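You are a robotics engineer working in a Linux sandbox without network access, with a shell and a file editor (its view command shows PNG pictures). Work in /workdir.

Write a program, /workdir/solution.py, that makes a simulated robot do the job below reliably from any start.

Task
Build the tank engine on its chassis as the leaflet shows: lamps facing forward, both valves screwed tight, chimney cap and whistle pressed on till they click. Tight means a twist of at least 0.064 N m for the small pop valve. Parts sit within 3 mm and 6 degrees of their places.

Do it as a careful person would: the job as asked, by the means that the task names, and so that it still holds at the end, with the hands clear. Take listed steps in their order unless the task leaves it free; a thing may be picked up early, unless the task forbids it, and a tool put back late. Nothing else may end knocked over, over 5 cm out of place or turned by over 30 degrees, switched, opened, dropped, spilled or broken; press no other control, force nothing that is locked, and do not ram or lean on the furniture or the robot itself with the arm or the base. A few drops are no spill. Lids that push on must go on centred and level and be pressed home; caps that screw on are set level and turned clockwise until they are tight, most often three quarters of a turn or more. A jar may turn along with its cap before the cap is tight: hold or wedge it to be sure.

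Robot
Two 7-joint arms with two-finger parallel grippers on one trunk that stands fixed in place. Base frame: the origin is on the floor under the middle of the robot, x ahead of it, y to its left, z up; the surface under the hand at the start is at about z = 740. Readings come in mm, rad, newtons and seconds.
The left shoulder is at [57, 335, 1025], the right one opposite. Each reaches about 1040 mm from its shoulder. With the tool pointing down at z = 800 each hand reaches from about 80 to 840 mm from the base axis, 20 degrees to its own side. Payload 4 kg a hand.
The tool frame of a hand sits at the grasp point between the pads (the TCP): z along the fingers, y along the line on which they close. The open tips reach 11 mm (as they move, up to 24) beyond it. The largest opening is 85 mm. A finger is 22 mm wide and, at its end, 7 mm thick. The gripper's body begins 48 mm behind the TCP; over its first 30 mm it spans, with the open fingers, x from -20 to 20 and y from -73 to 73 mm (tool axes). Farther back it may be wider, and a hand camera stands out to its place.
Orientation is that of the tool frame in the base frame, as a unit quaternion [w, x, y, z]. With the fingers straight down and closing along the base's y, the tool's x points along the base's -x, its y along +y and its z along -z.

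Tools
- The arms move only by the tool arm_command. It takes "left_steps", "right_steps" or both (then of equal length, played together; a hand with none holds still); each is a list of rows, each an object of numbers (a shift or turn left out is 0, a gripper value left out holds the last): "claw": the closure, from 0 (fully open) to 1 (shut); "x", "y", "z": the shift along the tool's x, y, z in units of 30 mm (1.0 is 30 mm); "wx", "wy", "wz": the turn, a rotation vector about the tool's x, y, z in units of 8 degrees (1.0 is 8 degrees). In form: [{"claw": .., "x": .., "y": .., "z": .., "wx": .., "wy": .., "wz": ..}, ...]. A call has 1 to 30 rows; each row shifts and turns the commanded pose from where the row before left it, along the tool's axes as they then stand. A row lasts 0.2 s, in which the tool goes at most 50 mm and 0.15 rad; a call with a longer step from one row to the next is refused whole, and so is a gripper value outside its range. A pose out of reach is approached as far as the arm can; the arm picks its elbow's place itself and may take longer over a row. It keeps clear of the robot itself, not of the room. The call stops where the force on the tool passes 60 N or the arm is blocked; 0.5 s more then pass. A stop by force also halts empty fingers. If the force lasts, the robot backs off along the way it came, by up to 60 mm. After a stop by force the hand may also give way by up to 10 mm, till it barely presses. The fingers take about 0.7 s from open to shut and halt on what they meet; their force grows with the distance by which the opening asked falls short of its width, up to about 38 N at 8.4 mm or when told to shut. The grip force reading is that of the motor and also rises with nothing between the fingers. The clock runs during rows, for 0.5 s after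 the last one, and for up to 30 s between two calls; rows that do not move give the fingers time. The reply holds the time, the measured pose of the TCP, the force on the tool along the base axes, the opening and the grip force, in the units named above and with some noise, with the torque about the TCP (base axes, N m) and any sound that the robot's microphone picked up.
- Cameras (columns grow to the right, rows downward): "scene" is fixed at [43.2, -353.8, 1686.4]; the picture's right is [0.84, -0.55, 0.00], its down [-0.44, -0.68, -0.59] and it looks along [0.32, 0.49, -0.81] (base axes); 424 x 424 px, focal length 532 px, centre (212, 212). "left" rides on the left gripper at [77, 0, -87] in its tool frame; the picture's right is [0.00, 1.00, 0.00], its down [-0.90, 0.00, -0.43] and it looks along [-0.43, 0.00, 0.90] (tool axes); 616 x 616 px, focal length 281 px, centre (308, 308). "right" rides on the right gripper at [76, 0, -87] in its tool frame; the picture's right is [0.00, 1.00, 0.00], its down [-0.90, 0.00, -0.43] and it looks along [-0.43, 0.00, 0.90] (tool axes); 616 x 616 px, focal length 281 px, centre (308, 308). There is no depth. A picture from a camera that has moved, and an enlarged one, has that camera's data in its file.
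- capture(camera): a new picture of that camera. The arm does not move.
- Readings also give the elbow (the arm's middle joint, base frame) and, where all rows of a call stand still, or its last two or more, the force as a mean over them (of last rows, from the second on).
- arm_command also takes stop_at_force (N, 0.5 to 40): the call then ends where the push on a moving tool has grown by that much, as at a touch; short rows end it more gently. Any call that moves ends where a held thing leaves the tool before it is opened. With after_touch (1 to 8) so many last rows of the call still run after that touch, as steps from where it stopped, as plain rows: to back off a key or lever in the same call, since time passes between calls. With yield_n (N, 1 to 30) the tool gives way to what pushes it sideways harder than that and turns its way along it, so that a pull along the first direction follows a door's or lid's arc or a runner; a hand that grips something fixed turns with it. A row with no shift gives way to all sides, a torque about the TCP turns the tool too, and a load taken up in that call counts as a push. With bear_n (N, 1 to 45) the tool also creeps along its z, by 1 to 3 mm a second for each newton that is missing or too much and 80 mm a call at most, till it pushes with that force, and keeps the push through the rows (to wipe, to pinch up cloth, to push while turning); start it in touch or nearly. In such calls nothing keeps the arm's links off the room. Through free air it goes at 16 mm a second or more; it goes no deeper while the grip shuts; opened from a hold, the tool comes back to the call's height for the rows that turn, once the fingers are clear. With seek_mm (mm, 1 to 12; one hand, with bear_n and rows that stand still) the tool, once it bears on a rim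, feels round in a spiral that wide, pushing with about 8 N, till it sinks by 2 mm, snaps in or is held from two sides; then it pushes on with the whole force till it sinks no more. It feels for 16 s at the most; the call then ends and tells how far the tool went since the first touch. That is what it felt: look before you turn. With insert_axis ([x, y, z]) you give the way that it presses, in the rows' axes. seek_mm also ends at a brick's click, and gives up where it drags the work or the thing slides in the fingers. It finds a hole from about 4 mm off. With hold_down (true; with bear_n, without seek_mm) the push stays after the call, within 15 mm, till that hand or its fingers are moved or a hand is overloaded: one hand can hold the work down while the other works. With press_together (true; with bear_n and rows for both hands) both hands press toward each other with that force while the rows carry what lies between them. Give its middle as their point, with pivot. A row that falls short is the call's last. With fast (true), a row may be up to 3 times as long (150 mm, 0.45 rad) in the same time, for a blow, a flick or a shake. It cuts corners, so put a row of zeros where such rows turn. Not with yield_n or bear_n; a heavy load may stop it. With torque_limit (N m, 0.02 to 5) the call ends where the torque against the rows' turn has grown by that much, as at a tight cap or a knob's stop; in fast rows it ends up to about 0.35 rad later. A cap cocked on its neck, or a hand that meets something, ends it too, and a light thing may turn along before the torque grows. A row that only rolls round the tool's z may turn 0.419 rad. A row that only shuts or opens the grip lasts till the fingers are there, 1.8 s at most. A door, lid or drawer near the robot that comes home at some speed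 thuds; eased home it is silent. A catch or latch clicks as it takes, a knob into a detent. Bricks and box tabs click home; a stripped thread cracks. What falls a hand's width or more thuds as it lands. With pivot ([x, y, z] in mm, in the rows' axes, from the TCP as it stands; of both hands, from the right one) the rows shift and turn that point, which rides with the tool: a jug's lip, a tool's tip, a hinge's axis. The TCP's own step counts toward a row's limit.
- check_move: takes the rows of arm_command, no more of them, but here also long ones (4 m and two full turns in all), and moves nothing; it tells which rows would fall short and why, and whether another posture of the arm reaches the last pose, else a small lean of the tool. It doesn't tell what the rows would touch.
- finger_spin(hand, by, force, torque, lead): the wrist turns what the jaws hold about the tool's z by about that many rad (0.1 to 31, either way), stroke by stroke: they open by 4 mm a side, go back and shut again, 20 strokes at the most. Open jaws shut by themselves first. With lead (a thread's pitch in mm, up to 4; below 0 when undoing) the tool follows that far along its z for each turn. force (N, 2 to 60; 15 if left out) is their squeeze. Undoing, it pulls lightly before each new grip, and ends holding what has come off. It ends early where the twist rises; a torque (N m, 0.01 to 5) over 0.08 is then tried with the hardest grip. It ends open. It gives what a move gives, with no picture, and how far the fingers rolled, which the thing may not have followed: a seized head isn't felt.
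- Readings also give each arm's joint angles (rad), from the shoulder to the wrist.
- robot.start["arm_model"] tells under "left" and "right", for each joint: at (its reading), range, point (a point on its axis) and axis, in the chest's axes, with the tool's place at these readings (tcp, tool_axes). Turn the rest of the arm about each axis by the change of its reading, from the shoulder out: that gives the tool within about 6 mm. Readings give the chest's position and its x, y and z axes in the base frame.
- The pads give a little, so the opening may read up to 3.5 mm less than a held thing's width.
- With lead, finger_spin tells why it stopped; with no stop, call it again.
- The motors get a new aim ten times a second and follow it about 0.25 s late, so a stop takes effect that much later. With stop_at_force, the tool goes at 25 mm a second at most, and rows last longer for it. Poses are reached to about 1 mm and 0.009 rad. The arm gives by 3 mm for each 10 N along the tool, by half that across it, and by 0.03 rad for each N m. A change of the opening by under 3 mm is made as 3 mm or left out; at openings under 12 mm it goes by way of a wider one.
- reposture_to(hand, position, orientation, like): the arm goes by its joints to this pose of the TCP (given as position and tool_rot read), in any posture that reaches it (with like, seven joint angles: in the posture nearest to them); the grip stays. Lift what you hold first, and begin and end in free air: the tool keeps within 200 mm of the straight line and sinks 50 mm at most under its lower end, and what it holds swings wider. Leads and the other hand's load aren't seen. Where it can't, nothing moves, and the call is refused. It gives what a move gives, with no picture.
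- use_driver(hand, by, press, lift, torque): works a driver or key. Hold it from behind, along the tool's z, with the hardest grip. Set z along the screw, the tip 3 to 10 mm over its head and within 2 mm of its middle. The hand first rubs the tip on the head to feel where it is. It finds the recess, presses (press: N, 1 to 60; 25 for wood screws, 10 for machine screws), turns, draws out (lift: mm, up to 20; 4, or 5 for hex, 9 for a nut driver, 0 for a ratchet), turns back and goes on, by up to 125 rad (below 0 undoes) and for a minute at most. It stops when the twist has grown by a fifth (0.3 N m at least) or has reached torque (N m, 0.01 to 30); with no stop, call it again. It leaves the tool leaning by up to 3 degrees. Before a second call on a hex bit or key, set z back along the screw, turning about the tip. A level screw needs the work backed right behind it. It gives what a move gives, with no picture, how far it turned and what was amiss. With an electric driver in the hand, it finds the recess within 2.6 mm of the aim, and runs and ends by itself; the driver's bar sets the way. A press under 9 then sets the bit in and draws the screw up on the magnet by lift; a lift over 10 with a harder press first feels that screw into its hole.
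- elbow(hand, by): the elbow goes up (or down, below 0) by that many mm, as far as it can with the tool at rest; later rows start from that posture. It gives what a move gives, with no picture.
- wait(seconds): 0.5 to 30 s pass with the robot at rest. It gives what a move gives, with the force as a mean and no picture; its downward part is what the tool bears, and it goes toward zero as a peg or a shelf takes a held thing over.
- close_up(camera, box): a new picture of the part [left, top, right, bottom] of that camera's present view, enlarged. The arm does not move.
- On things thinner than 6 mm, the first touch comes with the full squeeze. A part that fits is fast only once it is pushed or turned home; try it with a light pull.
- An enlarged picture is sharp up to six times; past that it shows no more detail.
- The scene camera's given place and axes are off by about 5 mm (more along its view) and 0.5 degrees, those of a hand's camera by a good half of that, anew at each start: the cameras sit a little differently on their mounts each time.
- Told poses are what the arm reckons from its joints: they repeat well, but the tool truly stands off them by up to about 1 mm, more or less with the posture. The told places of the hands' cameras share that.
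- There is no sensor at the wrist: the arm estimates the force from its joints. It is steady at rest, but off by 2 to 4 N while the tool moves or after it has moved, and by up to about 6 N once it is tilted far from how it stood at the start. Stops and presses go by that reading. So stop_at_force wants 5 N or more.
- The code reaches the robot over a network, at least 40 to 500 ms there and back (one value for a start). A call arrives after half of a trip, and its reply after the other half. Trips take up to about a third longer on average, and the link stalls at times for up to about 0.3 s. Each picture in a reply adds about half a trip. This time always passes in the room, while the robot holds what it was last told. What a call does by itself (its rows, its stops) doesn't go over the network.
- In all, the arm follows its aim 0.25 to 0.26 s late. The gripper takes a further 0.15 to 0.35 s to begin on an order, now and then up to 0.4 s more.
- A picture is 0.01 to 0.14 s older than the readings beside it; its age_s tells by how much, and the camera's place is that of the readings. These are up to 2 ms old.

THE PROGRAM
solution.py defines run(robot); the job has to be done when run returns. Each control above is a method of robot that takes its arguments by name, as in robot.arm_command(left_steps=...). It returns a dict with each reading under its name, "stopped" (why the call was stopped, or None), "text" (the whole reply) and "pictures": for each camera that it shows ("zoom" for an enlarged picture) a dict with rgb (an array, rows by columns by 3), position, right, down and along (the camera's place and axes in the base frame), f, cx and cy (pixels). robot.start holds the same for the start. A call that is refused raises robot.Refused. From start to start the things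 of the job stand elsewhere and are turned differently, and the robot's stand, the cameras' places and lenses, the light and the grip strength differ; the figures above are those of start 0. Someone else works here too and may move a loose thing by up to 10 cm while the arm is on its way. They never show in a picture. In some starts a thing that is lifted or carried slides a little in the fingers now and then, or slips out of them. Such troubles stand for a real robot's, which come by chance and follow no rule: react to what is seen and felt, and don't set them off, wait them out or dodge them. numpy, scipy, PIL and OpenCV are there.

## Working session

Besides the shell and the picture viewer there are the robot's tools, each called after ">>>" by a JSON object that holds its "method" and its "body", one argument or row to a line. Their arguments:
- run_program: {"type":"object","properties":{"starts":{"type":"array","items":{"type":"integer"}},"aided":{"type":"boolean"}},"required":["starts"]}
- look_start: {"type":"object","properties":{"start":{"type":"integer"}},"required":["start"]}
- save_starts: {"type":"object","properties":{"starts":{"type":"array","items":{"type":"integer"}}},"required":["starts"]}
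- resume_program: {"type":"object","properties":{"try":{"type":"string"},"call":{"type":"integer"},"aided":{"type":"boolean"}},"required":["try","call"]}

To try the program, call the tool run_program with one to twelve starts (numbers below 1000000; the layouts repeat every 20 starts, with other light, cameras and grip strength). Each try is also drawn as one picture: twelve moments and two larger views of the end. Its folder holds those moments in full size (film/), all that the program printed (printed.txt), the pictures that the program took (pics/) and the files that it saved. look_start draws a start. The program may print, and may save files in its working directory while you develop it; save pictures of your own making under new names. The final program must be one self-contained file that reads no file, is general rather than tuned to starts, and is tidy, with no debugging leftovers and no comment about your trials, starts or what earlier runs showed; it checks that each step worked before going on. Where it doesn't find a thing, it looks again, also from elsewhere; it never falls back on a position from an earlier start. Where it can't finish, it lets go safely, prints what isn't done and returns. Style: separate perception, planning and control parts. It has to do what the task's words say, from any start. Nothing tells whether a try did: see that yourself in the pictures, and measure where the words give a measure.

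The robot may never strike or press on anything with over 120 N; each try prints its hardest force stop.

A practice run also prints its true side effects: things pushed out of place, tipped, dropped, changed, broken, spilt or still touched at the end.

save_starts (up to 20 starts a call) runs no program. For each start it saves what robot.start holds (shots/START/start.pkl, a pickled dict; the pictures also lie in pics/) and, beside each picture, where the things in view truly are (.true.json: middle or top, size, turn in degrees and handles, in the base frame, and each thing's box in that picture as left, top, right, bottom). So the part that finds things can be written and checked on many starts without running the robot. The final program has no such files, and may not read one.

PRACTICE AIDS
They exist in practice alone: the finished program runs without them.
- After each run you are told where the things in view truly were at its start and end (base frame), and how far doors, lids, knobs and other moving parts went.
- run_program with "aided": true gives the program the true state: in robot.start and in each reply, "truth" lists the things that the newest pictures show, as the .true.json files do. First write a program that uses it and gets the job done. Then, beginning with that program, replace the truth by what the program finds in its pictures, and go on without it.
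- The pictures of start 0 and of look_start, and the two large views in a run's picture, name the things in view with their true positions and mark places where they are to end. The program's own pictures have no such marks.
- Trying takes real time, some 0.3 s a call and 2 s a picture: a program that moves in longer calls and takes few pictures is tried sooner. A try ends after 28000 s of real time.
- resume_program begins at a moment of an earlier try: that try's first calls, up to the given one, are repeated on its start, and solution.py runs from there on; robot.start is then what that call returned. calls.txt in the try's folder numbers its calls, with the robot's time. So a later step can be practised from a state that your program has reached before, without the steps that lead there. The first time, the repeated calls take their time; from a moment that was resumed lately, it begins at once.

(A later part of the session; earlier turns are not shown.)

```bash
cd /workdir; cat src/d_planning.py
```

```text
# ======================================================================================
# Planning
# ======================================================================================

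SHOULDERS = {'left': np.array([57.0, 335.0, 1025.0]), 'right': np.array([57.0, -335.0, 1025.0])}
UPPER_ARM, FOREARM, WRIST_TO_TCP = 421.0, 314.0, 309.4
PARKED = {'left': (-0.84, 0.3, 0, 1.39, 0, 1.45), 'right': (-0.69, 0.11, 0, 1.64, 0, 1.39)}      # the first six joints, in rad
CAMERA_SPOT = np.array([77.0, 0.0, -87.0])
PLAY = 4.0          # room at each side of a part between the fingers when they are set to take or leave it
STOPOVER_COST, RIGHTING_COST, EASY, AWKWARD = 25.0, 90.0, 150.0, 260.0      # costs of moves
STRAY = 100.0       # how far someone else may move a loose thing
HOVER = 30.0        # a held part is measured this far above the first touch with its place


def arm_shape(side, tools):
    """For an array of tool poses: the reach to the wrist, the bend of the wrist and the roll of the last joint."""
    outward = 1 if side == 'left' else -1
    line = tools[..., :3, 3] - WRIST_TO_TCP * tools[..., :3, 2] - SHOULDERS[side]
    reach, way = np.linalg.norm(line, axis=-1), unit(line)
    along = np.minimum((reach ** 2 + UPPER_ARM ** 2 - FOREARM ** 2) / (2 * reach), UPPER_ARM - 1)
    swivel = np.radians(np.clip(14 - 0.5 * outward * np.degrees(np.arctan2(way[..., 1], way[..., 0])), 0, 45))[..., None]
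    across = unit(np.cross(Z, way))
    lift = np.cos(swivel) * np.cross(way, across) + np.sin(swivel) * outward * across
    forearm = unit(line - along[..., None] * way - np.sqrt(UPPER_ARM ** 2 - along ** 2)[..., None] * lift)
    x, y, z = np.moveaxis(np.einsum('...i,...ij->...j', forearm, tools[..., :3, :3]), -1, 0)
    return reach, np.degrees(np.arccos(np.clip(z, -1, 1))), np.degrees(np.arctan2(-y, x))


def strain(side, tools):
    """A cost for how awkward tool poses are for an arm; infinite where it surely cannot take them."""
    reach, bend, roll = arm_shape(side, tools)
    lean = np.degrees(np.arccos(np.clip(-tools[..., 2, 2], -1, 1)))
    spread = np.linalg.norm((tools[..., :3, 3] - WRIST_TO_TCP * tools[..., :3, 2] - SHOULDERS[side])[..., :2], axis=-1)
    cost = 0.15 * lean + 0.25 * np.maximum(lean - 45, 0) + 0.02 * abs(roll) + 0.5 * np.maximum(abs(roll) - 140, 0) \
        + 0.4 * np.maximum(reach - 670, 0) + 0.2 * np.maximum(350 - reach, 0) + 0.12 * np.maximum(300 - spread, 0) \
        + 1.0 * np.maximum(bend - 100, 0) + 1.0 * np.maximum(35 - bend, 0)
    return np.where((reach > 722) | (reach < 270) | (spread < 120) | (bend > 115) | (bend < 15) | (lean > 92) | (abs(roll) > 168), np.inf, cost)


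class Chain:
    """The joints of an arm."""

    def __init__(self, model, chest):
        self.zero, self.limits, self.chest = np.array(model['at']), np.array(model['range']).T, chest
        self.joints, self.tool = list(zip(np.array(model['axis']), np.array(model['point']))), pose(np.array(model['tool_axes']), model['tcp'])

    def tools(self, angles):
        """The tool's pose for each row of joint angles."""
        result = self.chest
        for (axis, point), change in zip(self.joints, (angles - self.zero).T):
            turns = np.tile(np.eye(4), (len(change), 1, 1))
            turns[:, :3, :3] = Rotation.from_rotvec(change[:, None] * unit(axis)).as_matrix()
            result = result @ shift(*point) @ turns @ shift(*-point)
        return result @ self.tool


def way_by_joints(chain, start, end, heights, points, random):
    """Joint angles, short steps apart, that lead to the end with the hand high over everything and in front of the robot."""
    ways = []
    for spread in np.linspace(0, 1, 150):
        via = np.clip((start + end) / 2 + spread * random.normal(size=7) * [0.8, 0.6, 0.8, 0.6, 1, 1, 0], *chain.limits * 0.95)
        path = np.concatenate([np.linspace(start, via, 13)[1:], np.linspace(via, end, 13)[1:]])
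        tools, length = chain.tools(path), abs(via - start).max() + abs(end - via).max()
        spots = tools[:, :3, 3]
        outside = np.maximum(np.maximum((230, -800, 0) - spots, spots - (680, 850, 1550)), 0).sum(1)
        ways.append((3 * heights.lift_for(points, tools, 70).sum() + outside.sum() + 60 * length, path, length))
    _, path, length = min(ways, key=lambda way: way[0])
    stride = 12 if length < 1 else 6 if length < 2.4 else 4 if length < 4 else 3
    return path[stride - 1::stride]


def tool_pose(position, yaw, lean=0.0):
    """The tool pointing down, turned by yaw, and leaning about its y so that the camera comes over the TCP."""
    return shift(*position) @ turn(Z, yaw) @ DOWN @ turn(Y, -lean)


def viewpoint(spot, heading, slant, distance):
    """The tool pose at which the camera is so far from a spot and looks at it along the tool, slanting toward the heading."""
    return tool_pose(spot, heading, slant) @ shift(*(-CAMERA_SPOT - Z * distance))


def blend(start, end, fractions, long_way=False):
    """Poses between two: the tool's z swings straight, while it turns about the vertical the short or the long way."""
    tilts = [rotation_vector(swing(-Z, T[:3, 2])[:3, :3]) for T in (start, end)]
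    yaws = [yaw_of(swing(T[:3, 2], -Z) @ T @ DOWN) for T in (start, end)]
    change = (yaws[1] - yaws[0] + 180) % 360 - 180
    change -= 360 * np.sign(change) * long_way
    t = np.asarray(fractions, float)[:, None]
    turns = Rotation.from_rotvec(tilts[0] * (1 - t) + tilts[1] * t) * Rotation.from_rotvec(np.radians(yaws[0] + change * t) * Z)
    return np.array([pose(R @ DOWN[:3, :3], p) for R, p in zip(turns.as_matrix(), start[:3, 3] * (1 - t) + end[:3, 3] * t)])


@lru_cache(maxsize=None)
def hand_planes(inner, outer):
    """The planes of one finger's pieces and of the hand's body, as an array of pieces by six sides by (normal, offset)."""
    pieces, planes = hand_pieces(inner, outer), []
    for skin in pieces[:3] + pieces[6:]:
        mesh = Mesh(skin)
        planes.append(np.column_stack([mesh.normals, mesh.offsets])[[0, 4, 5, 6, 7, 8]])
    return np.array(planes, np.float32)


@lru_cache(maxsize=None)
def hand_mesh(inner, outer):
    return Mesh(*hand_pieces(inner, outer))


@lru_cache(maxsize=None)
def hand_corners(width):
    """The corners of the hand as it opens from a part of this width, each with a one appended."""
    corners = hand_mesh(width, opening(width)).corners
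    corners = corners[ConvexHull(corners).vertices]
    return np.column_stack([corners, np.ones(len(corners))])


def clearance(points, tool, inner, outer):
    """The room between the hand and the nearest of the points, up to 6 mm; below zero if one lies inside."""
    local = (points - tool[:3, 3].astype(np.float32)) @ tool[:3, :3].astype(np.float32)
    local[:, 1] = abs(local[:, 1])
    local = local[(local[:, 2] < 31) & (local[:, 1] < 80) & ((abs(local[:, 0]) < 26) | (local[:, 2] < -44))]
    if not len(local):
        return 6.0
    planes = hand_planes(inner, outer)
    gaps = planes[..., :3].reshape(-1, 3) @ local.T - planes[..., 3].reshape(-1, 1)
    return min(6.0, float(gaps.reshape(len(planes), 6, -1).max(1).min()))


def cloud(bodies, centre, overhangs=True):
    """Points on the bodies round a centre, closer together near it. What lies under an overhang counts as taken."""
    points = [np.zeros((0, 3))]
    for mesh, T in bodies:
        for spacing, low, high in [(2.0, 0, 55), (5.0, 55, 330)]:
            if np.linalg.norm(apply(T, mesh.middle) - centre) < mesh.radius + high and (mesh.radius < 230 or low):
                spots, faces = mesh.surface(spacing)
                spots = apply(T, spots[mesh.normals[faces] @ T[2, :3] > -0.9])
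                distance = np.linalg.norm(spots - centre, axis=1)
                points.append(spots[(distance < high) & ((distance >= low) | (mesh.radius >= 230))])
    points = np.concatenate(points)
    if overhangs and len(points):
        cells = np.floor(points[:, :2] / 3).astype(int) @ [1, 4096]
        order = np.argsort(-points[:, 2])
        tops = points[order[np.unique(cells[order], return_index=True)[1]]]
        points = np.concatenate([points] + [tops - Z * drop for drop in (15, 30, 45, 62, 80)])
    return points[points[:, 2] > centre[2] - 70].astype(np.float32)


class Scene:
    """What stands where."""

    def __init__(self):
        self.board = self.chassis = None
        self.things = []
        self.refused = []       # (side, tool pose) that turned out to be out of reach or of no use

    def bodies(self, *without):
        return [thing.body for thing in self.things if thing not in without]

    def known(self, *without):
        return [thing for thing in [self.board] + self.things if thing and not thing.lost and thing not in without]

    def loose(self, kind):
        return [thing for thing in self.known() if thing.kind is kind and thing.seat is None]

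    def missing(self):
        kinds = [thing.kind for thing in self.known()]
        return [kind for kind in (CHASSIS,) + LOOSE_KINDS for _ in range(kind.count - kinds.count(kind))]

    def open_seats(self, kind):
        return [seat for seat in LEAFLET if seat.kind is kind and self.holder(seat.on) and not self.holder(seat.name)]

    def seat_under(self, thing):
        """The open seat on which a loose thing stands, if any."""
        return next((seat for seat in self.open_seats(thing.kind) for up in (0, seat.drop)
                     if is_at(seat.kind, thing.pose, shift(z=up) @ self.place_of(seat))), None)

    def note(self, found):
        """Takes in a thing that has been found. It stands for the nearest lost one of its kind, if there is any."""
        lost = [thing for thing in self.things if thing.kind is found.kind and thing.lost]
        thing = min(lost, key=lambda thing: np.linalg.norm(thing.middle - found.middle), default=found)
        self.things += [] if lost else [found]
        self.shift(thing, found.pose)
        thing.lost, thing.fallen = False, thing.fallen or overturned(thing.kind, thing.pose)
        if self.seat_under(thing):
            self.put(thing, self.seat_under(thing))

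    def settle(self):
        """Lets lost things that were last known in mid-air come down."""
        for thing in [thing for thing in self.things if thing.lost]:
            corners = apply(thing.pose, thing.kind.mesh.corners)
            thing.pose = shift(z=-max((corners[:, 2] - self.terrain().at(corners)).min(), 0)) @ thing.pose

    def put(self, thing, seat):
        """Notes a part on its seat. One that is the same from both ends counts as facing forward, for what goes on it."""
        place = self.place_of(seat)
        thing.pose = place if thing.kind.folds else nearest_match(thing.kind, thing.pose, place)
        thing.seat, thing.fast = seat, seat.joint == 'loose'

    def seated_on(self, thing):
        return [other for other in self.things if other.seat and self.holder(other.seat.on) is thing]

    def lose(self, thing):
        """Notes that a thing is not where it was thought to be, and with it whatever was put on it."""
        for other in self.seated_on(thing) if thing is not self.chassis else ():
            self.lose(other)
        thing.lost, thing.fallen, thing.seat, thing.fast = True, thing.fallen or bool(thing.seat), None, False

    def shift(self, thing, T):
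        """Gives a thing a new pose; what is seated on it goes along."""
        change, thing.pose = T @ inverse(thing.pose), T
        for other in self.seated_on(thing):
            self.shift(other, change @ other.pose)

    def holder(self, name):
        """The thing that has been put on the seat of this name."""
        return self.chassis if name == 'chassis' else next((t for t in self.things if t.seat and t.seat.name == name), None)

    def place_of(self, seat):
        return self.holder(seat.on).pose @ shift(*seat.at)

    def inset(self, points):
        """How far points lie inside the board's outline."""
        if self.board is None:
            return np.full(points.shape[:-1], np.inf)
        local = (points[..., :2] - self.board.pose[:2, 3]) @ self.board.pose[:2, :2]
        return (BOARD.mesh.high[:2] - abs(local)).min(-1)

    def ground(self, points):
        return np.where(self.inset(points) > 0, BOARD_TOP, TABLE_TOP)

    def rim(self):
        """Points along the board's upper edge."""
        corners = apply(self.board.pose, rectangle(*BOARD.mesh.high))
        return np.concatenate([np.linspace(a, b, 400) for a, b in zip(corners, np.roll(corners, 1, 0))])

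    def heights(self, *without, margin=0):
        return HeightMap(self, self.bodies(*without), margin)

    def terrain(self):
        """The heights of what a fallen part may lie on."""
        return HeightMap(self, [thing.body for thing in self.known(self.board) if thing.kind is not CARD], 0, 0)

    def wary_heights(self, *without):
        """The heights with room for each loose thing to have been moved."""
        heights = self.heights(*without, margin=8)
        loose = [thing for kind in LOOSE_KINDS for thing in self.loose(kind) if thing not in without]
        for thing in loose:
            near = np.linalg.norm(heights.spots() - thing.middle[:2], axis=-1) < thing.kind.mesh.radius + STRAY
            heights.cells[near] = np.maximum(heights.cells[near], apply(thing.pose, thing.kind.mesh.corners)[:, 2].max())
        return heights


class HeightMap:
    """The height of whatever stands at or near each spot. Well off the board there are other people's things."""
    CELL, CORNER, SHAPE = 4.0, np.array([-200.0, -900.0]), (330, 480)

    def __init__(self, scene, bodies, margin, clutter=80):
        spots = self.spots()
        if scene.board is None:
            self.cells = np.full(self.SHAPE, TABLE_TOP + 200, np.float32)
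        else:
            beyond = abs(spots[..., 1] - scene.board.pose[1, 3]) - BOARD.mesh.high[1]
            self.cells = (scene.ground(spots) + np.where(beyond > 75, clutter, 0)).astype(np.float32)
        for mesh, T in bodies:
            points = apply(T, mesh.surface(4.0)[0])
            np.maximum.at(self.cells, self.index(points), points[:, 2])
        size = 2 * round(margin / self.CELL) + 3
        self.cells = cv2.dilate(self.cells, cv2.getStructuringElement(cv2.MORPH_ELLIPSE, (size, size)))

    def spots(self):
        return self.CORNER + self.CELL * (np.moveaxis(np.indices(self.SHAPE), 0, -1) + 0.5)

    def index(self, points):
        cells = np.clip((points[..., :2] - self.CORNER) / self.CELL, 0, np.array(self.SHAPE) - 1).astype(int)
        return cells[..., 0], cells[..., 1]

    def at(self, points):
        return self.cells[self.index(points)]

    def lift_for(self, points, tools, room):
        """How far each tool pose must rise for the points, given in the tool frame, to pass with so much room."""
        placed = np.einsum('nij,mj->nmi', tools[:, :3, :3], points) + tools[:, None, :3, 3]
        return np.maximum((self.at(placed) + room - placed[..., 2]).max(1), 0)


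def hand_points(gap):
    return hand_mesh(round(gap), round(gap)).surface(14.0)[0]
< truncated lines 289-333 >
... = (1, -1) if kind.folds == 1 or pinch.axis == 2 else (1,)
        leans = [0] if kind.folds == 0 and pinch.axis == 2 else range(0, 360, 15)
        for sign, lean in itertools.product(signs, leans):
            z = apply(turn(axis, lean), X if pinch.axis == 2 else -Z)
            axes = np.column_stack([np.cross(sign * axis, z), sign * axis, z])
            flat = (patch - pinch.middle) @ axes
            span = flat[:, 0].max() + 8
            for aside in np.linspace(-span, span, 2 * min(int(span / 2.5), 9) + 1):
                column = np.flatnonzero(abs(flat[:, 0] - aside) <= 10.5)
                for bite in (3, 4.5, 6, 7, 8, 10, 12.5, 15, 18, 22, 27) if len(column) else ():
                    tip = flat[column, 2].min() + bite
                    held = column[flat[column, 2] <= tip]
                    inset = np.minimum(tip - flat[held, 2], 11 - abs(flat[held, 0] - aside)).max()
                    extent = np.linalg.norm(np.ptp(flat[held], axis=0))
                    lever = (patch[held].mean(0) - kind.mesh.middle) * [1, 1, 0.15]
                    cost = pinch.penalty + 0.9 * max(size - extent, 0) + 1.4 * max(7 - inset, 0) ** 2 + heft * np.linalg.norm(lever) \
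                        + 0.1 * abs(bite - 15) + 0.2 * max(abs(aside) - span + 16, 0) * (abs(aside) > 1)
                    origin = pinch.middle + axes @ [aside, 0, tip - finger_tip(pinch.width)]
                    if inset >= 2.5:
                        found.append((pose(axes, origin), round(pinch.width, 1), cost))
    return Grips(*map(np.array, zip(*found)))


def spins(kind, step=15):
    """The turns about its z after which a part is as it was."""
    return np.array([turn(Z, angle) for angle in range(0, 360, 360 // kind.folds if kind.folds else step)])


def nearest_match(kind, T, place):
    """The pose that is as good as the place for this kind of part and needs the least turn from T."""
    if kind.folds == 0:
        return pose(swing(T[:3, 2], place[:3, 2])[:3, :3] @ T[:3, :3], place[:3, 3])
    return max(place @ spins(kind), key=lambda match: np.trace(match[:3, :3].T @ T[:3, :3]))


def close(T, other, shift_limit, turn_limit):
    error = difference(T, other)
    return np.linalg.norm(error[:3]) < shift_limit and math.degrees(np.linalg.norm(error[3:])) < turn_limit


def is_at(kind, T, place, shift_limit=3.0, turn_limit=5.0):
    return close(T, nearest_match(kind, T, place), shift_limit, turn_limit)


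def opening(width, play=PLAY):
    return min(round(width + 2 * play, 1), FULL_GAP)


Hold = namedtuple('Hold', 'cost tool play')


class Site:
    """A pose at which a thing is to be taken or left, with what is in the hand's way there."""

    def __init__(self, scene, thing, T, ignored=()):
        self.scene, self.thing, self.kind, self.ignored = scene, thing, thing.kind, ignored
        self.pose, self.poses = T, T @ spins(thing.kind)
        self.centre = apply(T, self.kind.mesh.middle)
        self.floors = {}

    @cached_property
    def others(self):
        rim = self.scene.rim()
        return np.concatenate([cloud(self.scene.bodies(self.thing, *self.ignored), self.centre),
                               rim[np.linalg.norm(rim - self.centre, axis=1) < 200].astype(np.float32)])

    @cached_property
    def own(self):
        return [cloud([(self.kind.mesh, self.pose)], self.centre, overhangs) for overhangs in (False, True)]

    def floor_costs(self, side):
        """For each grip and each turn of the part, the share of the cost that is quick to reckon."""
        if side not in self.floors:
            options = grips(self.kind)
            upward = np.einsum('sj,gjk->gsk', self.poses[:, 2], options.poses)
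            lowest = np.zeros(upward.shape[:2])
            for width in np.unique(options.widths):
                rows = options.widths == width
                lowest[rows] = (upward[rows] @ hand_corners(width).T).min(-1)
            ground = TABLE_TOP if self.scene.inset(self.centre) < 50 else BOARD_TOP
            rows, columns = np.nonzero((upward[..., 2] < 0.035) & (lowest > ground + 0.9))
            tools = self.poses[columns] @ options.poses[rows]
            slant = np.degrees(np.arccos(tools[:, 2, :3] @ unit(CAMERA_SPOT - 20 * Z)))
            costs = strain(side, tools) + 0.7 * np.maximum(slant - 58, 0)
            for other_side, tool in self.scene.refused:
                if other_side == side and np.linalg.norm(tool[:3, 3] - self.centre) < self.kind.mesh.radius + 30:
                    costs[np.einsum('nij,ij->n', tools[:, :3, :3], tool[:3, :3]) > 2.8] = np.inf
            self.floors[side] = np.full(lowest.shape, np.inf)
            self.floors[side][rows, columns] = costs
        return self.floors[side]

    def blind(self, tool):
        """Whether something stands between the camera, raised for a look, and the part's foot."""
        eye, foot = apply(tool, CAMERA_SPOT) + Z * (HOVER + 8), self.centre - Z * 0.2 * self.kind.mesh.high[2]
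        way, offsets = unit(eye - foot), self.others[::3] - foot
        along = offsets @ way
        beside = np.linalg.norm(offsets - along[:, None] * way, axis=1)
        return bool(((beside < 5) & (along > self.kind.mesh.radius * 0.7) & (along < np.linalg.norm(eye - foot))
                     & (np.linalg.norm(offsets[:, :2], axis=1) > 14)).any())

    def headroom(self, tool, width):
        """The room between the hand and the board or the table."""
        corners = hand_corners(width) @ tool[:3].T
        return (corners[:, 2] - self.scene.ground(corners)).min()

    def best_hold(self, grip, width, floor, limit=np.inf):
        """The cheapest turn of the part for this grip, or None."""
        best = None
        for index in np.argsort(floor):
            if floor[index] >= limit:
                break
            tool = self.poses[index] @ grip
            headroom = self.headroom(tool, width)
            for play, extra in [(PLAY, 0), (2.5, 4)] if headroom > 0.9 else ():
                room = clearance(self.others, tool, width, opening(width, play))
                cost = floor[index] + extra + 3.5 * max(4.5 - room, 0) ** 1.5 + 3 * max(2.5 - headroom, 0)
                if room > 0.7 and cost < limit and clearance(self.own[1], tool, *[opening(width, play)] * 2) > 0.7:
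                    cost += 12 * self.blind(tool)
                    if cost < limit:
                        best, limit = Hold(cost, tool, play), cost
                if room > 3 or room < -2:
                    break
        return best

    def fits(self, grip, width):
        """Whether the shut fingers meet the part with their pads alone."""
        return clearance(self.own[0], self.pose @ grip, width + 1.5, width + 1.5) > -0.1


Move = namedtuple('Move', 'cost thing side width take leave target')


def lower_bounds(source, target, side):
    return grips(source.kind).costs + source.floor_costs(side).min(1) + target.floor_costs(side).min(1)


def best_move(source, target, limit, budget=1200):
    """The cheapest way for one of the arms to take a part at one site and leave it at another, or None."""
    options, best = grips(source.kind), None
    queue = [(bound, side, i) for side in SHOULDERS for i, bound in enumerate(lower_bounds(source, target, side)) if bound < limit]
    queue.sort()
    thinned = queue[:budget // 2] + queue[budget // 2::max(1, 2 * len(queue) // budget)]
    for bound, side, i in thinned:
        if bound >= limit - 1:
            break
        grip, width = options.poses[i], options.widths[i]
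        here, there = source.floor_costs(side)[i], target.floor_costs(side)[i]
        take = source.best_hold(grip, width, here, limit - options.costs[i] - there.min())
        leave = take and source.fits(grip, width) and target.best_hold(grip, width, there, limit - options.costs[i] - take.cost)
        if leave:
            limit = options.costs[i] + take.cost + leave.cost
            best = Move(limit, source.thing, side, width, take, leave, target)
    return best


class Floor:
    """The room on the board for setting a thing down."""

    def __init__(self, scene, thing):
        self.scene, self.thing, heights = scene, thing, scene.heights(thing)
        room = cv2.distanceTransform((heights.cells < BOARD_TOP + 1).astype(np.uint8), cv2.DIST_L2, 5) * heights.CELL
        inset = scene.inset(heights.spots())
        window = np.ix_((inset > -8).any(1), (inset > -8).any(0))
        self.spots = heights.spots()[window]
        self.ease = np.where((room > 8) & (inset > 8), np.minimum(room, 60) + np.minimum(inset, 25), -1e3)[window]
        self.detour = sum(np.linalg.norm(self.spots - other.middle[:2], axis=-1) for other in (thing, scene.chassis))

    def best_spots(self, T, count):
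        """For the thing in this pose over the origin: the roomiest spots, well apart and not far out of its way, with their worth."""
        outline = np.round(apply(T, self.thing.kind.mesh.corners)[:, 1::-1] / HeightMap.CELL).astype(np.int32)
        half, found = abs(outline).max(), []
        footprint = cv2.fillConvexPoly(np.zeros((2 * half + 1,) * 2, np.uint8), cv2.convexHull(outline + half), 1)
        worth = cv2.erode(self.ease, footprint) - 0.03 * self.detour
        while len(found) < count and worth.max() > -500:
            found.append((worth.max(), self.spots[np.unravel_index(worth.argmax(), worth.shape)]))
            worth[np.linalg.norm(self.spots - found[-1][1], axis=-1) < 90] = -1e3
        return found

    def sites(self, R, count):
        """Sites for the thing turned like this and then about the vertical, the roomiest first."""
        kind = self.thing.kind
        T = pose(R, -R @ kind.mesh.middle)
        T[2, 3] -= footing(kind, T)
        span = 360 if R[2, 2] < 0.999 else 360 // kind.folds if kind.folds else 1
        poses = [(worth, shift(*spot, BOARD_TOP) @ turn(Z, yaw) @ T) for yaw in range(0, span, 45)
                 for worth, spot in self.best_spots(turn(Z, yaw) @ T, count)]
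        return [Site(self.scene, self.thing, U) for _, U in sorted(poses, key=lambda pair: -pair[0])]


def stopovers(scene, thing):
    """Sites at which a thing could be set down on its way: upright, or lying as it does or on another side."""
    floor, upright = Floor(scene, thing), thing.kind.standing and thing.pose[2, 2] > 0.8
    return [site for R in ([np.eye(3)] if upright else rests(thing.kind)) if R[2, 2] > -0.5 for site in floor.sites(R, 3)]


def move_toward(scene, seat, things, limit):
    """The cheapest move of one of these parts to a seat or to a stopover on its way there, or None."""
    best = None
    pairs = [(Site(scene, thing, thing.pose), Site(scene, thing, shift(z=seat.drop) @ scene.place_of(seat))) for thing in things]
    for source, target in pairs:
        move = best_move(source, target, limit)
        if move:
            best, limit = move, move.cost
    for source, target in pairs if limit > STOPOVER_COST + 20 else ():
        bounds = [(sum(min(lower_bounds(a, b, side).min() for side in SHOULDERS) for a, b in [(source, site), (site, target)]), site)
                  for site in stopovers(scene, source.thing)]
        for bound, site in sorted(bounds, key=lambda pair: pair[0])[:8]:
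            toll = STOPOVER_COST * (1 + source.thing.stopovers)
            second = bound + toll < limit and best_move(site, target, limit - toll, 400)
            first = second and best_move(source, site, limit - toll - second.cost, 800)
            if first:
                best, limit = first, first.cost + second.cost + toll
    return best


def turns_left(kind, up):
    """How often a part that lies with this one of its own directions upward has to be turned over before it stands."""
    one_grip = kind.folds == 0 or any(pinch.axis < 2 and abs(up[pinch.axis]) < 0.7 for pinch in kind.pinches)
    return 0 if up[2] > 0.7 else 1 if up[2] > -0.7 and one_grip else 2


def teetering(kind, R):
    """Turns from which a part, once let go, drops back to this rest: the rest tilted over each of its edges."""
    size = kind.mesh.high - kind.mesh.low
    axes = [Y, -Y] if kind.folds == 0 else [X, -X, Y, -Y]
    return [turn(axis, 0.6 * math.degrees(math.atan2(abs(np.cross(axis, Z) @ R) @ size, abs(R[2]) @ size)))[:3, :3] @ R for axis in axes]


def righting_move(scene, thing):
    """A move that gets a thing out into the open and, as far as it can, nearer to standing upright; or None."""
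    kind, source, best, limit = thing.kind, Site(scene, thing, thing.pose), None, 2 * AWKWARD
    ups = thing.pose[2, :3] @ spins(kind)[:, :3, :3]
    now = max(rests(kind), key=lambda R: (ups @ R[2]).max())
    turns = [(now, RIGHTING_COST * turns_left(kind, now[2]))]
    for R in rests(kind):
        if turns_left(kind, R[2]) < turns_left(kind, now[2]):
            toll = RIGHTING_COST * turns_left(kind, R[2])
            turns += [(R, toll)] + [(tilted, toll + 15) for tilted in teetering(kind, R) if (ups @ tilted[2]).max() > (ups @ R[2]).max() + 0.05]
    floor, tried = Floor(scene, thing), Counter()
    sites = [(toll + min(lower_bounds(source, site, side).min() for side in SHOULDERS), toll, site)
             for R, toll in turns for site in floor.sites(R, 2)]
    for bound, toll, site in sorted(sites, key=lambda entry: entry[0]):
        tried[toll] += 1
        move = bound < limit and tried[toll] < 9 and best_move(source, site, min(limit - toll, AWKWARD), 600)
        if move:
            best, limit = move, move.cost + toll
    return best


def gap_between(first, second):
    skins = [apply(thing.pose, thing.kind.mesh.surface(6.0)[0]) for thing in (first, second)]
    return cKDTree(skins[0]).query(skins[1])[0].min()


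def clearing_move(scene, things):
    """A move that takes a close neighbour of one of these things out of the way, or None."""
    neighbours = [other for kind in LOOSE_KINDS if kind.pinches for other in scene.loose(kind) if other.stopovers < 2]
    pairs = [(gap_between(thing, other), other) for thing in things for other in neighbours if other is not thing]
    for gap, other in sorted(pairs, key=lambda pair: pair[0])[:3]:
        source = Site(scene, other, other.pose)
        moves = [best_move(source, site, EASY, 300) for site in stopovers(scene, other)[:6 if gap < 45 else 0]]
        if any(moves):
            return min(filter(None, moves), key=lambda move: move.cost)
    return None


def next_move(scene, seat):
    """The next move toward filling a seat, or None. A part that has tumbled is stood up first."""
    things = sorted(scene.loose(seat.kind), key=lambda thing: thing.stopovers)
    tumbled = [thing for thing in things if overturned(thing.kind, thing.pose)]
    ready = [thing for thing in things if thing not in tumbled]

    def righting(parts):
        return next(filter(None, (righting_move(scene, thing) for thing in parts)), None)

    return move_toward(scene, seat, ready, EASY) or righting(tumbled) or move_toward(scene, seat, things, AWKWARD) \
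        or righting(ready) or clearing_move(scene, things)
```

```bash
cd /workdir; ls runs/037_start32; cat runs/037_start32/trace.txt 2>/dev/null | tail -80; cat dev/trace.py; cat /tmp/ins.py; cat /tmp/expv.py
```

```text
calls.txt
film
film.png
pics
printed.txt
solution.py
trace.pkl
trace.txt
  fit[37] scrutiny valve [8] at [594.8 82.6 755.9] d [-0.1 -0.0 -0.1] [-0.3 -0.2 0.0] sup 0.41 n51 
  fit[38] scrutiny valve [6] at [623.5 87.2 756.4] d [-0.2 -0.1 0.2] [-0.0 -0.6 0.1] sup 0.22 n139 
  fit[39] scrutiny valve [7] at [623.8 87.3 756.2] d [0.0 0.0 0.0] [0.0 0.0 0.0] sup 0.00 n0 
  fit[40] scrutiny valve [8] at [624.3 87.4 756.4] d [0.6 0.1 0.2] [0.0 0.1 0.1] sup 0.46 n47 
  READ valve [611.1 85.9 756.1] yaw 12 up [-1.00 -0.00 0.00] s0.43 g0.61 M0.66 
  fit[41] scrutiny valve [8] at [562.8 105.3 871.0] d [0.1 0.0 0.0] [-0.2 -0.3 0.0] sup 0.44 n54 
  fit[42] scrutiny valve [6] at [562.7 105.3 871.0] d [0.0 0.0 0.0] [0.0 0.0 0.0] sup 0.00 n0 
  fit[43] scrutiny valve [7] at [562.7 105.3 871.0] d [0.0 0.0 0.0] [0.0 0.0 0.0] sup 0.00 n0 
  fit[44] tilted_fit valve [8] at [546.6 116.7 896.3] d [2.3 1.3 -0.2] [-8.0 2.7 -6.0] sup 0.50 n66 
  fit[45] scrutiny valve [8] at [546.6 116.8 896.2] d [0.1 0.1 -0.0] [-0.1 0.1 -0.1] sup 0.49 n67 
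  fit[46] scrutiny valve [6] at [546.6 116.7 896.3] d [0.0 0.0 0.0] [0.0 0.0 0.0] sup 0.00 n0 
  fit[47] scrutiny valve [7] at [546.6 116.7 896.3] d [0.0 0.0 0.0] [0.0 0.0 0.0] sup 0.00 n0 
  fit[48] tilted_fit valve [8] at [564.0 102.4 871.7] d [1.6 1.1 -0.1] [2.2 -0.7 -1.8] sup 0.64 n27 
  fit[49] scrutiny valve [8] at [564.1 102.4 871.7] d [0.0 -0.0 0.0] [0.0 0.0 0.0] sup 0.65 n30 
  fit[50] scrutiny valve [6] at [564.0 102.4 871.7] d [0.0 0.0 0.0] [0.0 0.0 0.0] sup 0.00 n0 
  fit[51] scrutiny valve [7] at [564.0 102.4 871.7] d [0.0 0.0 0.0] [0.0 0.0 0.0] sup 0.00 n0 
  READ valve [554.5 109.0 884.0] yaw 93 up [0.49 0.46 -0.74] s0.46 g0.31 M0.19 FLIP from [0.5 -0.3 0.8]
** find[0] views [6, 8] of 1 NOT ['valve'] leads [('valve', '[611 86 756]', np.float64(0.66)), ('valve', '[560 109 872]', 0.45)] 8s
   #270 arm_ l n18  t450 [543.1 180.4 940.4] F [0 -0 2] q[0.1 0.4 -0.0 1.8 -0.4 0.7 1.1] g 84.8 0.1  
   #273 arm_ l n8  t454 [498.4 114.4 947.8] F [2 -1 1] q[1.0 0.3 0.7 1.9 -0.3 0.6 0.0] g 84.8 0.0  
   #276 arm_ l n15  t458 [352.5 654.6 1079.5] F [0 -2 1] q[-0.1 0.4 1.1 1.4 -0.4 1.5 0.5] g 84.8 0.1  
   #278 arm_ r n16  t463 [642.6 -25.6 836.8] F [0 -2 -2] q[0.0 1.1 -0.8 0.9 0.3 1.2 1.3] g 84.8 0.0  
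  fit[52] tilted_fit valve [] at [515.8 242.9 896.1] d [0.0 0.0 0.0] [0.0 0.0 0.0] sup 0.00 n0 
  fit[53] tilted_fit valve [] at [515.6 202.9 896.1] d [0.0 0.0 0.0] [0.0 0.0 0.0] sup 0.00 n0 
  fit[54] tilted_fit valve [9, 10, 11] at [597.5 82.2 754.8] d [-0.6 -0.4 3.3] [18.5 25.1 9.8] sup 0.43 n1522 
  fit[55] tilted_fit valve [11, 9, 10] at [625.4 89.8 750.8] d [0.2 0.8 -0.7] [8.5 -2.0 -1.1] sup 0.32 n1476 
  fit[56] tilted_fit valve [11, 9, 10] at [625.0 88.5 763.5] d [2.0 -1.2 -6.3] [23.6 19.3 6.1] sup 0.38 n1425 
  fit[57] tilted_fit valve [11, 9, 10] at [599.3 84.8 766.2] d [0.9 -0.1 -5.2] [11.3 -6.3 -5.4] sup 0.30 n1432 
  fit[58] tilted_fit valve [11, 9, 10] at [598.5 85.2 767.1] d [-0.8 0.4 -1.7] [3.9 -3.1 -1.9] sup 0.30 n1445 
  fit[59] scrutiny valve [10] at [596.7 82.2 757.1] d [0.1 -0.4 -0.3] [-0.5 -0.2 -0.3] sup 0.77 n471 
  fit[60] scrutiny valve [9] at [596.5 82.6 757.0] d [-0.1 0.1 -0.4] [0.1 -0.4 -0.2] sup 0.87 n489 
  fit[61] scrutiny valve [11] at [597.9 83.3 757.4] d [1.3 0.8 -0.0] [-0.1 0.1 0.2] sup 0.87 n474 
  fit[62] scrutiny valve [11] at [625.9 89.2 757.6] d [0.2 0.2 0.3] [-0.2 -0.4 -0.4] sup 0.43 n472 
  fit[63] scrutiny valve [9] at [624.9 88.7 757.4] d [-0.8 -0.4 0.1] [0.4 -0.7 -0.5] sup 0.40 n504 
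  fit[64] scrutiny valve [10] at [624.7 88.0 757.1] d [-1.0 -1.1 -0.2] [-0.6 -0.7 -0.4] sup 0.37 n487 
  READ valve [612.7 86.4 757.5] yaw 13 up [-1.00 0.00 0.00] s0.49 g0.85 M1.21 
find[1] views [9, 11] of 1 NOT [] leads [] 4s
== [1] rear valve  call 279
   #281 arm_ r n20  t473 [497.5 110.1 947.5] F [1 -1 0] q[1.0 0.7 0.0 1.2 0.4 1.1 -1.3] g 84.8 0.0  
   #284 arm_ r n8  t476 [510.9 31.3 921.0] F [2 0 0] q[0.6 0.5 -0.2 1.7 0.4 0.6 -0.5] g 84.8 0.1  
   #287 arm_ r n17  t482 [334.2 -554.5 1077.0] F [2 -0 -0] q[-0.4 0.1 0.3 1.6 -0.0 1.4 -0.3] g 84.8 0.2  
   #289 arm_ l n25  t488 [688.2 172.8 857.0] F [2 0 1] q[0.1 1.2 0.1 0.4 -0.4 1.7 2.2] g 84.8 0.0  
   #290 arm_ l n4 stop=8.0 t489 [688.0 173.1 839.9] F [2 -1 0] q g 84.8 0.1  
  fit[65] scrutiny valve [12] at [598.2 84.0 756.8] d [0.3 -0.0 -0.2] [-0.4 -0.3 0.2] sup 0.80 n473 
  fit[66] scrutiny valve [13] at [597.9 84.1 756.7] d [-0.0 0.1 -0.3] [0.5 -0.1 0.1] sup 0.77 n501 
  fit[67] scrutiny valve [14] at [597.7 83.9 756.8] d [-0.2 -0.1 -0.2] [0.0 -0.0 -0.2] sup 0.83 n507 
  fit[68] scrutiny valve [12] at [626.9 89.5 756.4] d [-0.8 -0.4 0.0] [-0.4 -1.0 -0.3] sup 0.35 n488 
  fit[69] scrutiny valve [14] at [627.1 89.5 756.5] d [-0.6 -0.4 0.0] [0.2 -0.2 -0.7] sup 0.40 n488 
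  fit[70] scrutiny valve [13] at [627.3 90.0 756.5] d [-0.4 0.0 0.1] [0.5 -0.3 -0.2] sup 0.35 n515 
  READ valve [614.0 87.8 757.0] yaw 13 up [-1.00 0.00 0.00] s0.74 g0.94 M1.18 
  plan valve right cost 50 w 16.2 take[16 p4.0 yaw -167 lean 0] leave[29 p4.0 yaw -150 lean 90] tip [6.0 0.0 19.6] to [516 243 917] 2.5s
   #293 arm_ l n18  t499 [352.5 655.1 1079.4] F [1 -2 1] q[-0.4 0.3 0.6 1.4 -0.2 1.5 2.3] g 84.8 0.0  
   #297 arm_ r n19  t505 [616.5 89.1 837.5] F [-0 -2 1] q[0.6 1.2 -0.2 0.6 0.2 1.4 -0.5] g 24.4 0.1  
   #298 arm_ r n4 stop=8.0 t506 [617.0 89.2 818.9] F [1 -1 0] q g 24.4 0.2  
  fine valve s0.93 g0.95 m1.40
  read valve [598.3 83.7 756.0] yaw 14 tilt 90 s0.93 g0.95 m1.40 
  fit[71] confirm valve [15] at [598.2 83.6 755.9] d [-0.0 -0.0 -0.1] [0.0 -0.0 0.0] sup 0.90 n643 
   #300 arm_ r n1  t508 [616.9 89.4 819.4] F [1 -1 0] q g 24.4 0.0  
   #301 arm_ r n8 stop=8.0 t511 [617.0 89.4 786.7] F [1 -2 -1] q g 24.4 0.0  
   #302 arm_ r n2 stop=8.0 t512 [617.6 89.2 780.6] F [0 -1 -1] q g 24.4 0.1  
   #303 arm_ r n2 stop=8.0 t513 [617.1 89.8 774.5] F [-1 -1 0] q g 24.4 0.2  
  fine valve s0.94 g0.73 m1.30
  fit[72] confirm valve [16] at [597.8 83.4 755.9] d [-0.0 -0.0 -0.0] [0.0 -0.1 -0.0] sup 0.92 n646 
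   #305 arm_ r n1  t516 [617.4 89.6 774.8] F [-1 -2 -1] q g 16.0 29.5  
   #307 arm_ r n18  t523 [500.6 235.6 955.9] F [0 2 -4] q[1.7 1.2 0.8 1.9 -0.8 -0.9 -0.4] g 16.0 29.4  
  fit[73] fitted valve [17] at [517.8 243.6 936.1] d [1.1 -0.1 0.2] [0.5 -0.6 -0.2] sup 0.88 n454 
  fit[74] seen_place boiler [17] at [515.9 179.6 822.0] d [0.3 -0.8 -0.0] [0.0 -0.0 -0.0] sup 0.62 n98 
   #309 arm_ r n1  t525 [499.0 234.3 956.3] F [1 2 -3] q g 16.0 29.9  
   #310 arm_ r n4 stop=8.0 t527 [498.0 233.8 941.6] F [-0 0 -2] q g 16.0 29.1  
   #311 arm_ r n3 stop=8.0 t528 [499.3 234.0 933.0] F [2 2 -2] q g 16.0 29.4  
   #312 arm_ r n2 stop=8.0 t530 [498.9 234.2 927.1] F [-0 2 -2] q g 16.0 29.6  
   #313 arm_ r n8 stop=8.0 t532 [499.0 233.9 920.5] F [-1 2 -0] q g 16.0 29.7 row 8: TOUCH 
**   PUT rear valve [-0.  -0.4  4.4]
   #314 arm_ r n1  t534 [499.0 233.9 920.5] F [-0 2 -0] q g 24.4 0.0  
   #315 arm_ r n3  t535 [499.1 234.9 965.3] F [0 1 -2] q g 24.4 0.0  
  fit[76] measure valve [18] at [515.9 242.3 900.1] d [-0.2 -0.1 2.0] [-0.0 -0.0 -0.9] sup 0.92 n546 
  fit[77] measure valve [18] at [516.0 242.5 899.7] d [-0.0 0.1 1.6] [-0.1 0.2 13.5] sup 0.58 n601 
  pres astray valve 1.39
** The engine: at rear valve
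cpu 32
import pickle, time, traceback, sys, io
np.set_printoptions(precision=1,suppress=True,linewidth=200)
KINDS={k.name:k for k in LOOSE_KINDS+(CHASSIS,BOARD,CARD)}
MESHNAME={id(k.mesh):n for n,k in KINDS.items()}
LOG=[]; CALLS=[0]; PICS=[0]; TXT=open('trace.txt','w'); VIEWS={}; FINDS=[]
_print=print
def log(*a): _print(*a,file=TXT,flush=True)
def print(*a,**k):
    log('**',*a); t=' '.join(map(str,a))
    if t.startswith(('Not done','The engine','Traceback')): _print('#%d'%CALLS[0],t[:60] if t[0]=='N' else t[-600:])
    elif not t.startswith((' ','find')) and SAID[t]<1 and len(SAID)<9: _print('#%d'%CALLS[0],t[:110])
    if not t.startswith((' ','find')): SAID[t]+=1
SAID=Counter(); LIMIT=[2700]
class Enough(BaseException): pass
def v1(v,n=1): return '['+' '.join('%.*f'%(n,x) for x in v)+']'
_call=Link.call
def call(self,control,**a):
    try: r=_call(self,control,**a); CALLS[0]+=1
    except Setback as e: log('   refused',str(e)[:300],{k:v for k,v in a.items() if not k.endswith('steps')}); raise
    if control in('arm_command','finger_spin','reposture_to','wait'):
        side='right' if 'right_steps' in a or a.get('hand')=='right' else 'left'
        rows=a.get(side+'_steps',[])
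        log('   #%d %s %s n%d'%(CALLS[0],control[:4],side[0],len(rows)),' '.join('%s=%s'%(k[:4],v1(v) if k=='like' else v) for k,v in a.items() if not k.endswith('_steps') and k not in('insert_axis','hand','position','orientation')),'t%.0f'%r['time_s'],v1(r[side+'_position']),'F',v1(r[side+'_wrist_force'],0),'q'+v1(r[side+'_joint angles'])*(len(rows)>5 and len(a)==1 or not rows),'g',r[side+'_finger_gap'],r[side+'_grasp_force'],(r['stopped'] or '').replace('the force on the tool changed by as much as was asked','TOUCH').replace('stopped in ','').replace(' (%s hand)'%side,'').split('; the c')[0][:160],{k:str(v)[:200] for k,v in r.items() if not k.startswith(('left_','right_','chest','left joints','right joints','stopped')) and k not in('text','time_s','stopped','pictures','truth')} or '')
    if control=='check_move' and any('fall short' in k for k in r): log('   #%d check'%CALLS[0],[str(v)[:260] for k,v in r.items() if 'fall short' in k])
    return r
Link.call=call
_look=Arm.look
def look(self,*a,**k):
    v=_look(self,*a,**k); v.call=PICS[0]; PICS[0]+=1; v.tool=self.tool; v.gap=self.gap; v.side=self.side
    VIEWS[v.call]=dict(tool=v.tool,gap=v.gap,mount=v.mount,side=v.side,offset=self.offset,by=traceback.extract_stack()[-2].name); return v
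Arm.look=look
_fit=fit
def fit(mesh,start,views,known,others=(),reaches=(4,2,1),mount=None):
    r=_fit(mesh,start,views,known,others,reaches,mount); by=traceback.extract_stack()[-2].name
    if by!='sighted':
        name=MESHNAME.get(id(mesh),'?'); d=difference(r.pose,start)
        LOG.append(dict(name=name,start=start,known=known,others=[(MESHNAME.get(id(m),'?'),T) for m,T in others],reaches=reaches,pose=r.pose,support=r.support,shown=r.shown,views=[v.call for v in views],by=by))
        if by not in('doubt','seen_place') or r.support<.35 or traceback.extract_stack()[-3].name=='line_up': log('  fit[%d] %s %s'%(len(LOG)-1,by,name),[v.call for v in views],'at',v1(r.pose[:3,3]),'d',v1(d[:3]),v1(np.degrees(d[3:])),'sup %.2f n%d'%(r.support,r.shown),'' if mount is None else ('mount',v1(difference(views[0].mount,np.eye(4))*[1,1,1,57.3,57.3,57.3],2)))
    return r
_reading=best_reading
def best_reading(s,evidence,*a,**k):
    r=_reading(s,evidence,*a,**k); T=r.thing.pose
    log('  read',r.thing.kind.name,v1(T[:3,3]),'yaw %.0f tilt %.0f'%(yaw_of(T),angle_between(T[:3,2],Z)),'s%.2f g%.2f m%.2f'%r[1:],'' if r is s else 'FLIP from m%.2f'%s.merit); return r
_closest=closest_reading
def closest_reading(s,*a):
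    r=_closest(s,*a); T=r.thing.pose
    log('  READ',r.thing.kind.name,v1(r.thing.middle),'yaw %.0f up %s'%(yaw_of(T),v1(T[2,:3],2)),'s%.2f g%.2f M%.2f'%r[1:],'' if r.thing is s.thing else 'FLIP from '+v1(s.thing.pose[2,:3],1)); return r
_sighted=sighted
def sighted(kind,T,evidence,scene,rough=True):
    r=_sighted(kind,T,evidence,scene,rough)
    if not rough: log('  fine',kind.name,'s%.2f g%.2f m%.2f'%r[1:])
    return r
_presence=presence
def presence(kind,found,evidence):
    r=_presence(kind,found,evidence); by=traceback.extract_stack()[-2].name
    if by!='doubt' or r<.75: log('  pres',by,kind.name,'%.2f'%r)
    return r
_find=find_things
def find_things(scene,views,wanted,zone,tumbled=False,bar=.78):
    k=dict(bar=bar)
    t0=time.process_time(); before=dump_scene(scene); old=list(scene.known()); r=_find(scene,views,wanted,zone,tumbled,**k)
    FINDS.append(dict(scene=before,views=[v.call for v in views],wanted=[w.name for w in wanted],zone=zone,tumbled=tumbled,k=k,after=dump_scene(scene),mounts=[v.mount for v in views]))
    left=[w.name for w in wanted]; [left.remove(t.kind.name) for t in scene.known() if t not in old]
    (print if left else log)('find[%d]'%(len(FINDS)-1),'views',[v.call for v in views[:1]+views[-1:]],'of %d'%len(wanted),'NOT',left,'leads',[(l.thing.kind.name,v1(l.thing.middle,0),round(l.merit,2)) for l in r[:3]],'%.0fs'%(time.process_time()-t0)); return r
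_next=next_move
def next_move(s,seat):
    t0=time.process_time(); mv=_next(s,seat)
    if mv:
        d=lambda T:'yaw %.0f lean %.0f'%(yaw_of(swing(T[:3,2],-Z)@T@DOWN),angle_between(T[:3,2],-Z)); g=inverse(mv.thing.pose)@mv.take.tool
        log('  plan %s %s cost %.0f w %.1f take[%.0f p%.1f %s] leave[%.0f p%.1f %s] tip %s to %s %.1fs'%(mv.thing.kind.name,mv.side,mv.cost,mv.width,mv.take.cost,mv.take.play,d(mv.take.tool),mv.leave.cost,mv.leave.play,d(mv.leave.tool),v1(apply(g,[0,0,finger_tip(mv.width)])),v1(mv.target.centre,0),time.process_time()-t0))
    return mv
STATES=[]
def dump_scene(s): return dict(things=[(t.kind.name,t.pose,t.seat and t.seat.name,t.fast,t.lost,t.stopovers,t.presses,t.fallen) for t in s.things],board=s.board and s.board.pose,refused=list(s.refused))
def load_scene(d,s=None):
    s=s or Scene(); seats={x.name:x for x in LEAFLET}
    s.things=[Thing(KINDS[n],T,seats.get(x),*(r[:3]+[0]+r[3:] if len(r)==4 else r)) for n,T,x,*r in d['things']]; s.board=None if d['board'] is None else Thing(BOARD,d['board'])
    s.chassis=next((t for t in s.things if t.kind is CHASSIS),None); s.refused=list(d['refused']); return s
def dump_state(b,name):
    return dict(name=name,scene=dump_scene(b.scene),unsure=list(b.scout.unsure),arms={s:(a.aim,a.mount,a.lens,a.roll_sign,a.camera.f,list(a.camera.tints),a.load and (b.scene.things.index(a.load.thing),a.load.pose,a.load.expected,a.load.width,a.load.source),a.offset,None) for s,a in b.rig.arms.items()},
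      calls=CALLS[0],pics=PICS[0],readings={k:v for k,v in b.rig.link.readings.items() if k not in('pictures','truth')})
def load_state(robot,st):
    class R: start=dict(robot.start if 'arm_model' in robot.start else {},**st['readings']) | dict(pictures={s:dict(rgb=np.zeros((616,616,3),'u1'),f=st['arms'][s][4],cx=308,cy=308,right=X,down=Y,along=Z,position=X) for s in SHOULDERS})
    b=Builder(R); b.rig.link.robot=robot; load_scene(st['scene'],b.scene); b.scout.unsure=list(st['unsure']); b.surveyed=True
    for s,a in b.rig.arms.items():
        a.aim,a.mount,a.lens,a.roll_sign,_,a.camera.tints,l,a.offset,_=st['arms'][s]; a.load=l and Load(b.scene.things[l[0]],*l[1:])
    CALLS[0]=st['calls']; return b
def mark(b,name):
    STATES.append(dump_state(b,name)); log('== [%d] %s  call %d'%(len(STATES)-1,name,CALLS[0])); save()
def save(): pickle.dump(dict(log=LOG,states=STATES,views=VIEWS,finds=FINDS),open('trace.pkl','wb'))
_advance=Builder.advance
def advance(self,seat):
    mark(self,seat.name)
    if self.rig.link.readings['time_s']>LIMIT[0] or sum(s['name']==seat.name for s in STATES)>8: print('Not done: dev limit at',seat.name); raise Enough
    return _advance(self,seat)
Builder.advance=advance
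_recheck=Scout.recheck
_run=run
def guarded(f,*a):
    try: f(*a)
    except Enough: pass
    except Exception: print(traceback.format_exc()[-1500:])
    save(); log('cpu %.0f'%time.process_time())
def run(robot): guarded(_run,robot)
import re,glob,sys
from collections import Counter
n=Counter(); f1=Counter()
for f in sorted(glob.glob('/workdir/runs/02[68]_*/trace.txt')+glob.glob('/workdir/runs/03[6-9]_*/trace.txt')+glob.glob('/workdir/runs/04*_*/trace.txt')):
    blocks=open(f).read().split('\n== ')[1:]
    for b in blocks:
        puts=re.findall(r'PUT ([a-z ]+) \[(.*?)\]',b)
        if not puts: continue
        name=puts[0][0]; n[name]+=1
        lean=re.search(r'leave\[\d+ p\S+ yaw (\S+) lean (\d+)',b); sp=re.findall(r'seen_place .*? d \[(.*?)\]',b)
        if len(puts)>1: f1[name]+=1
        if len(puts)>1 or (len(sys.argv)>1 and sys.argv[1] in name): print(f.split('/')[3],name,'yaw/lean',lean.groups(),'d',sp[:1],[' '.join(p[1].split()) for p in puts][:4],len(puts))
print({k:(f1[k],n[k]) for k in n})
def go(b):
    seat=b.undone()[0]
    for _ in range(4):
        if b.scene.holder(seat.name): break
        try: b.step()
        except Setback as e:
            print(f'{e}'); b.scout.unsure+=[] if e.spot is None else [e.spot]
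    print('The engine: at',b.undone()[0].name)
def run(robot):
    st=pickle.loads(STATE); b=load_state(robot,st); PICS[0]=0; guarded(go,b)
```

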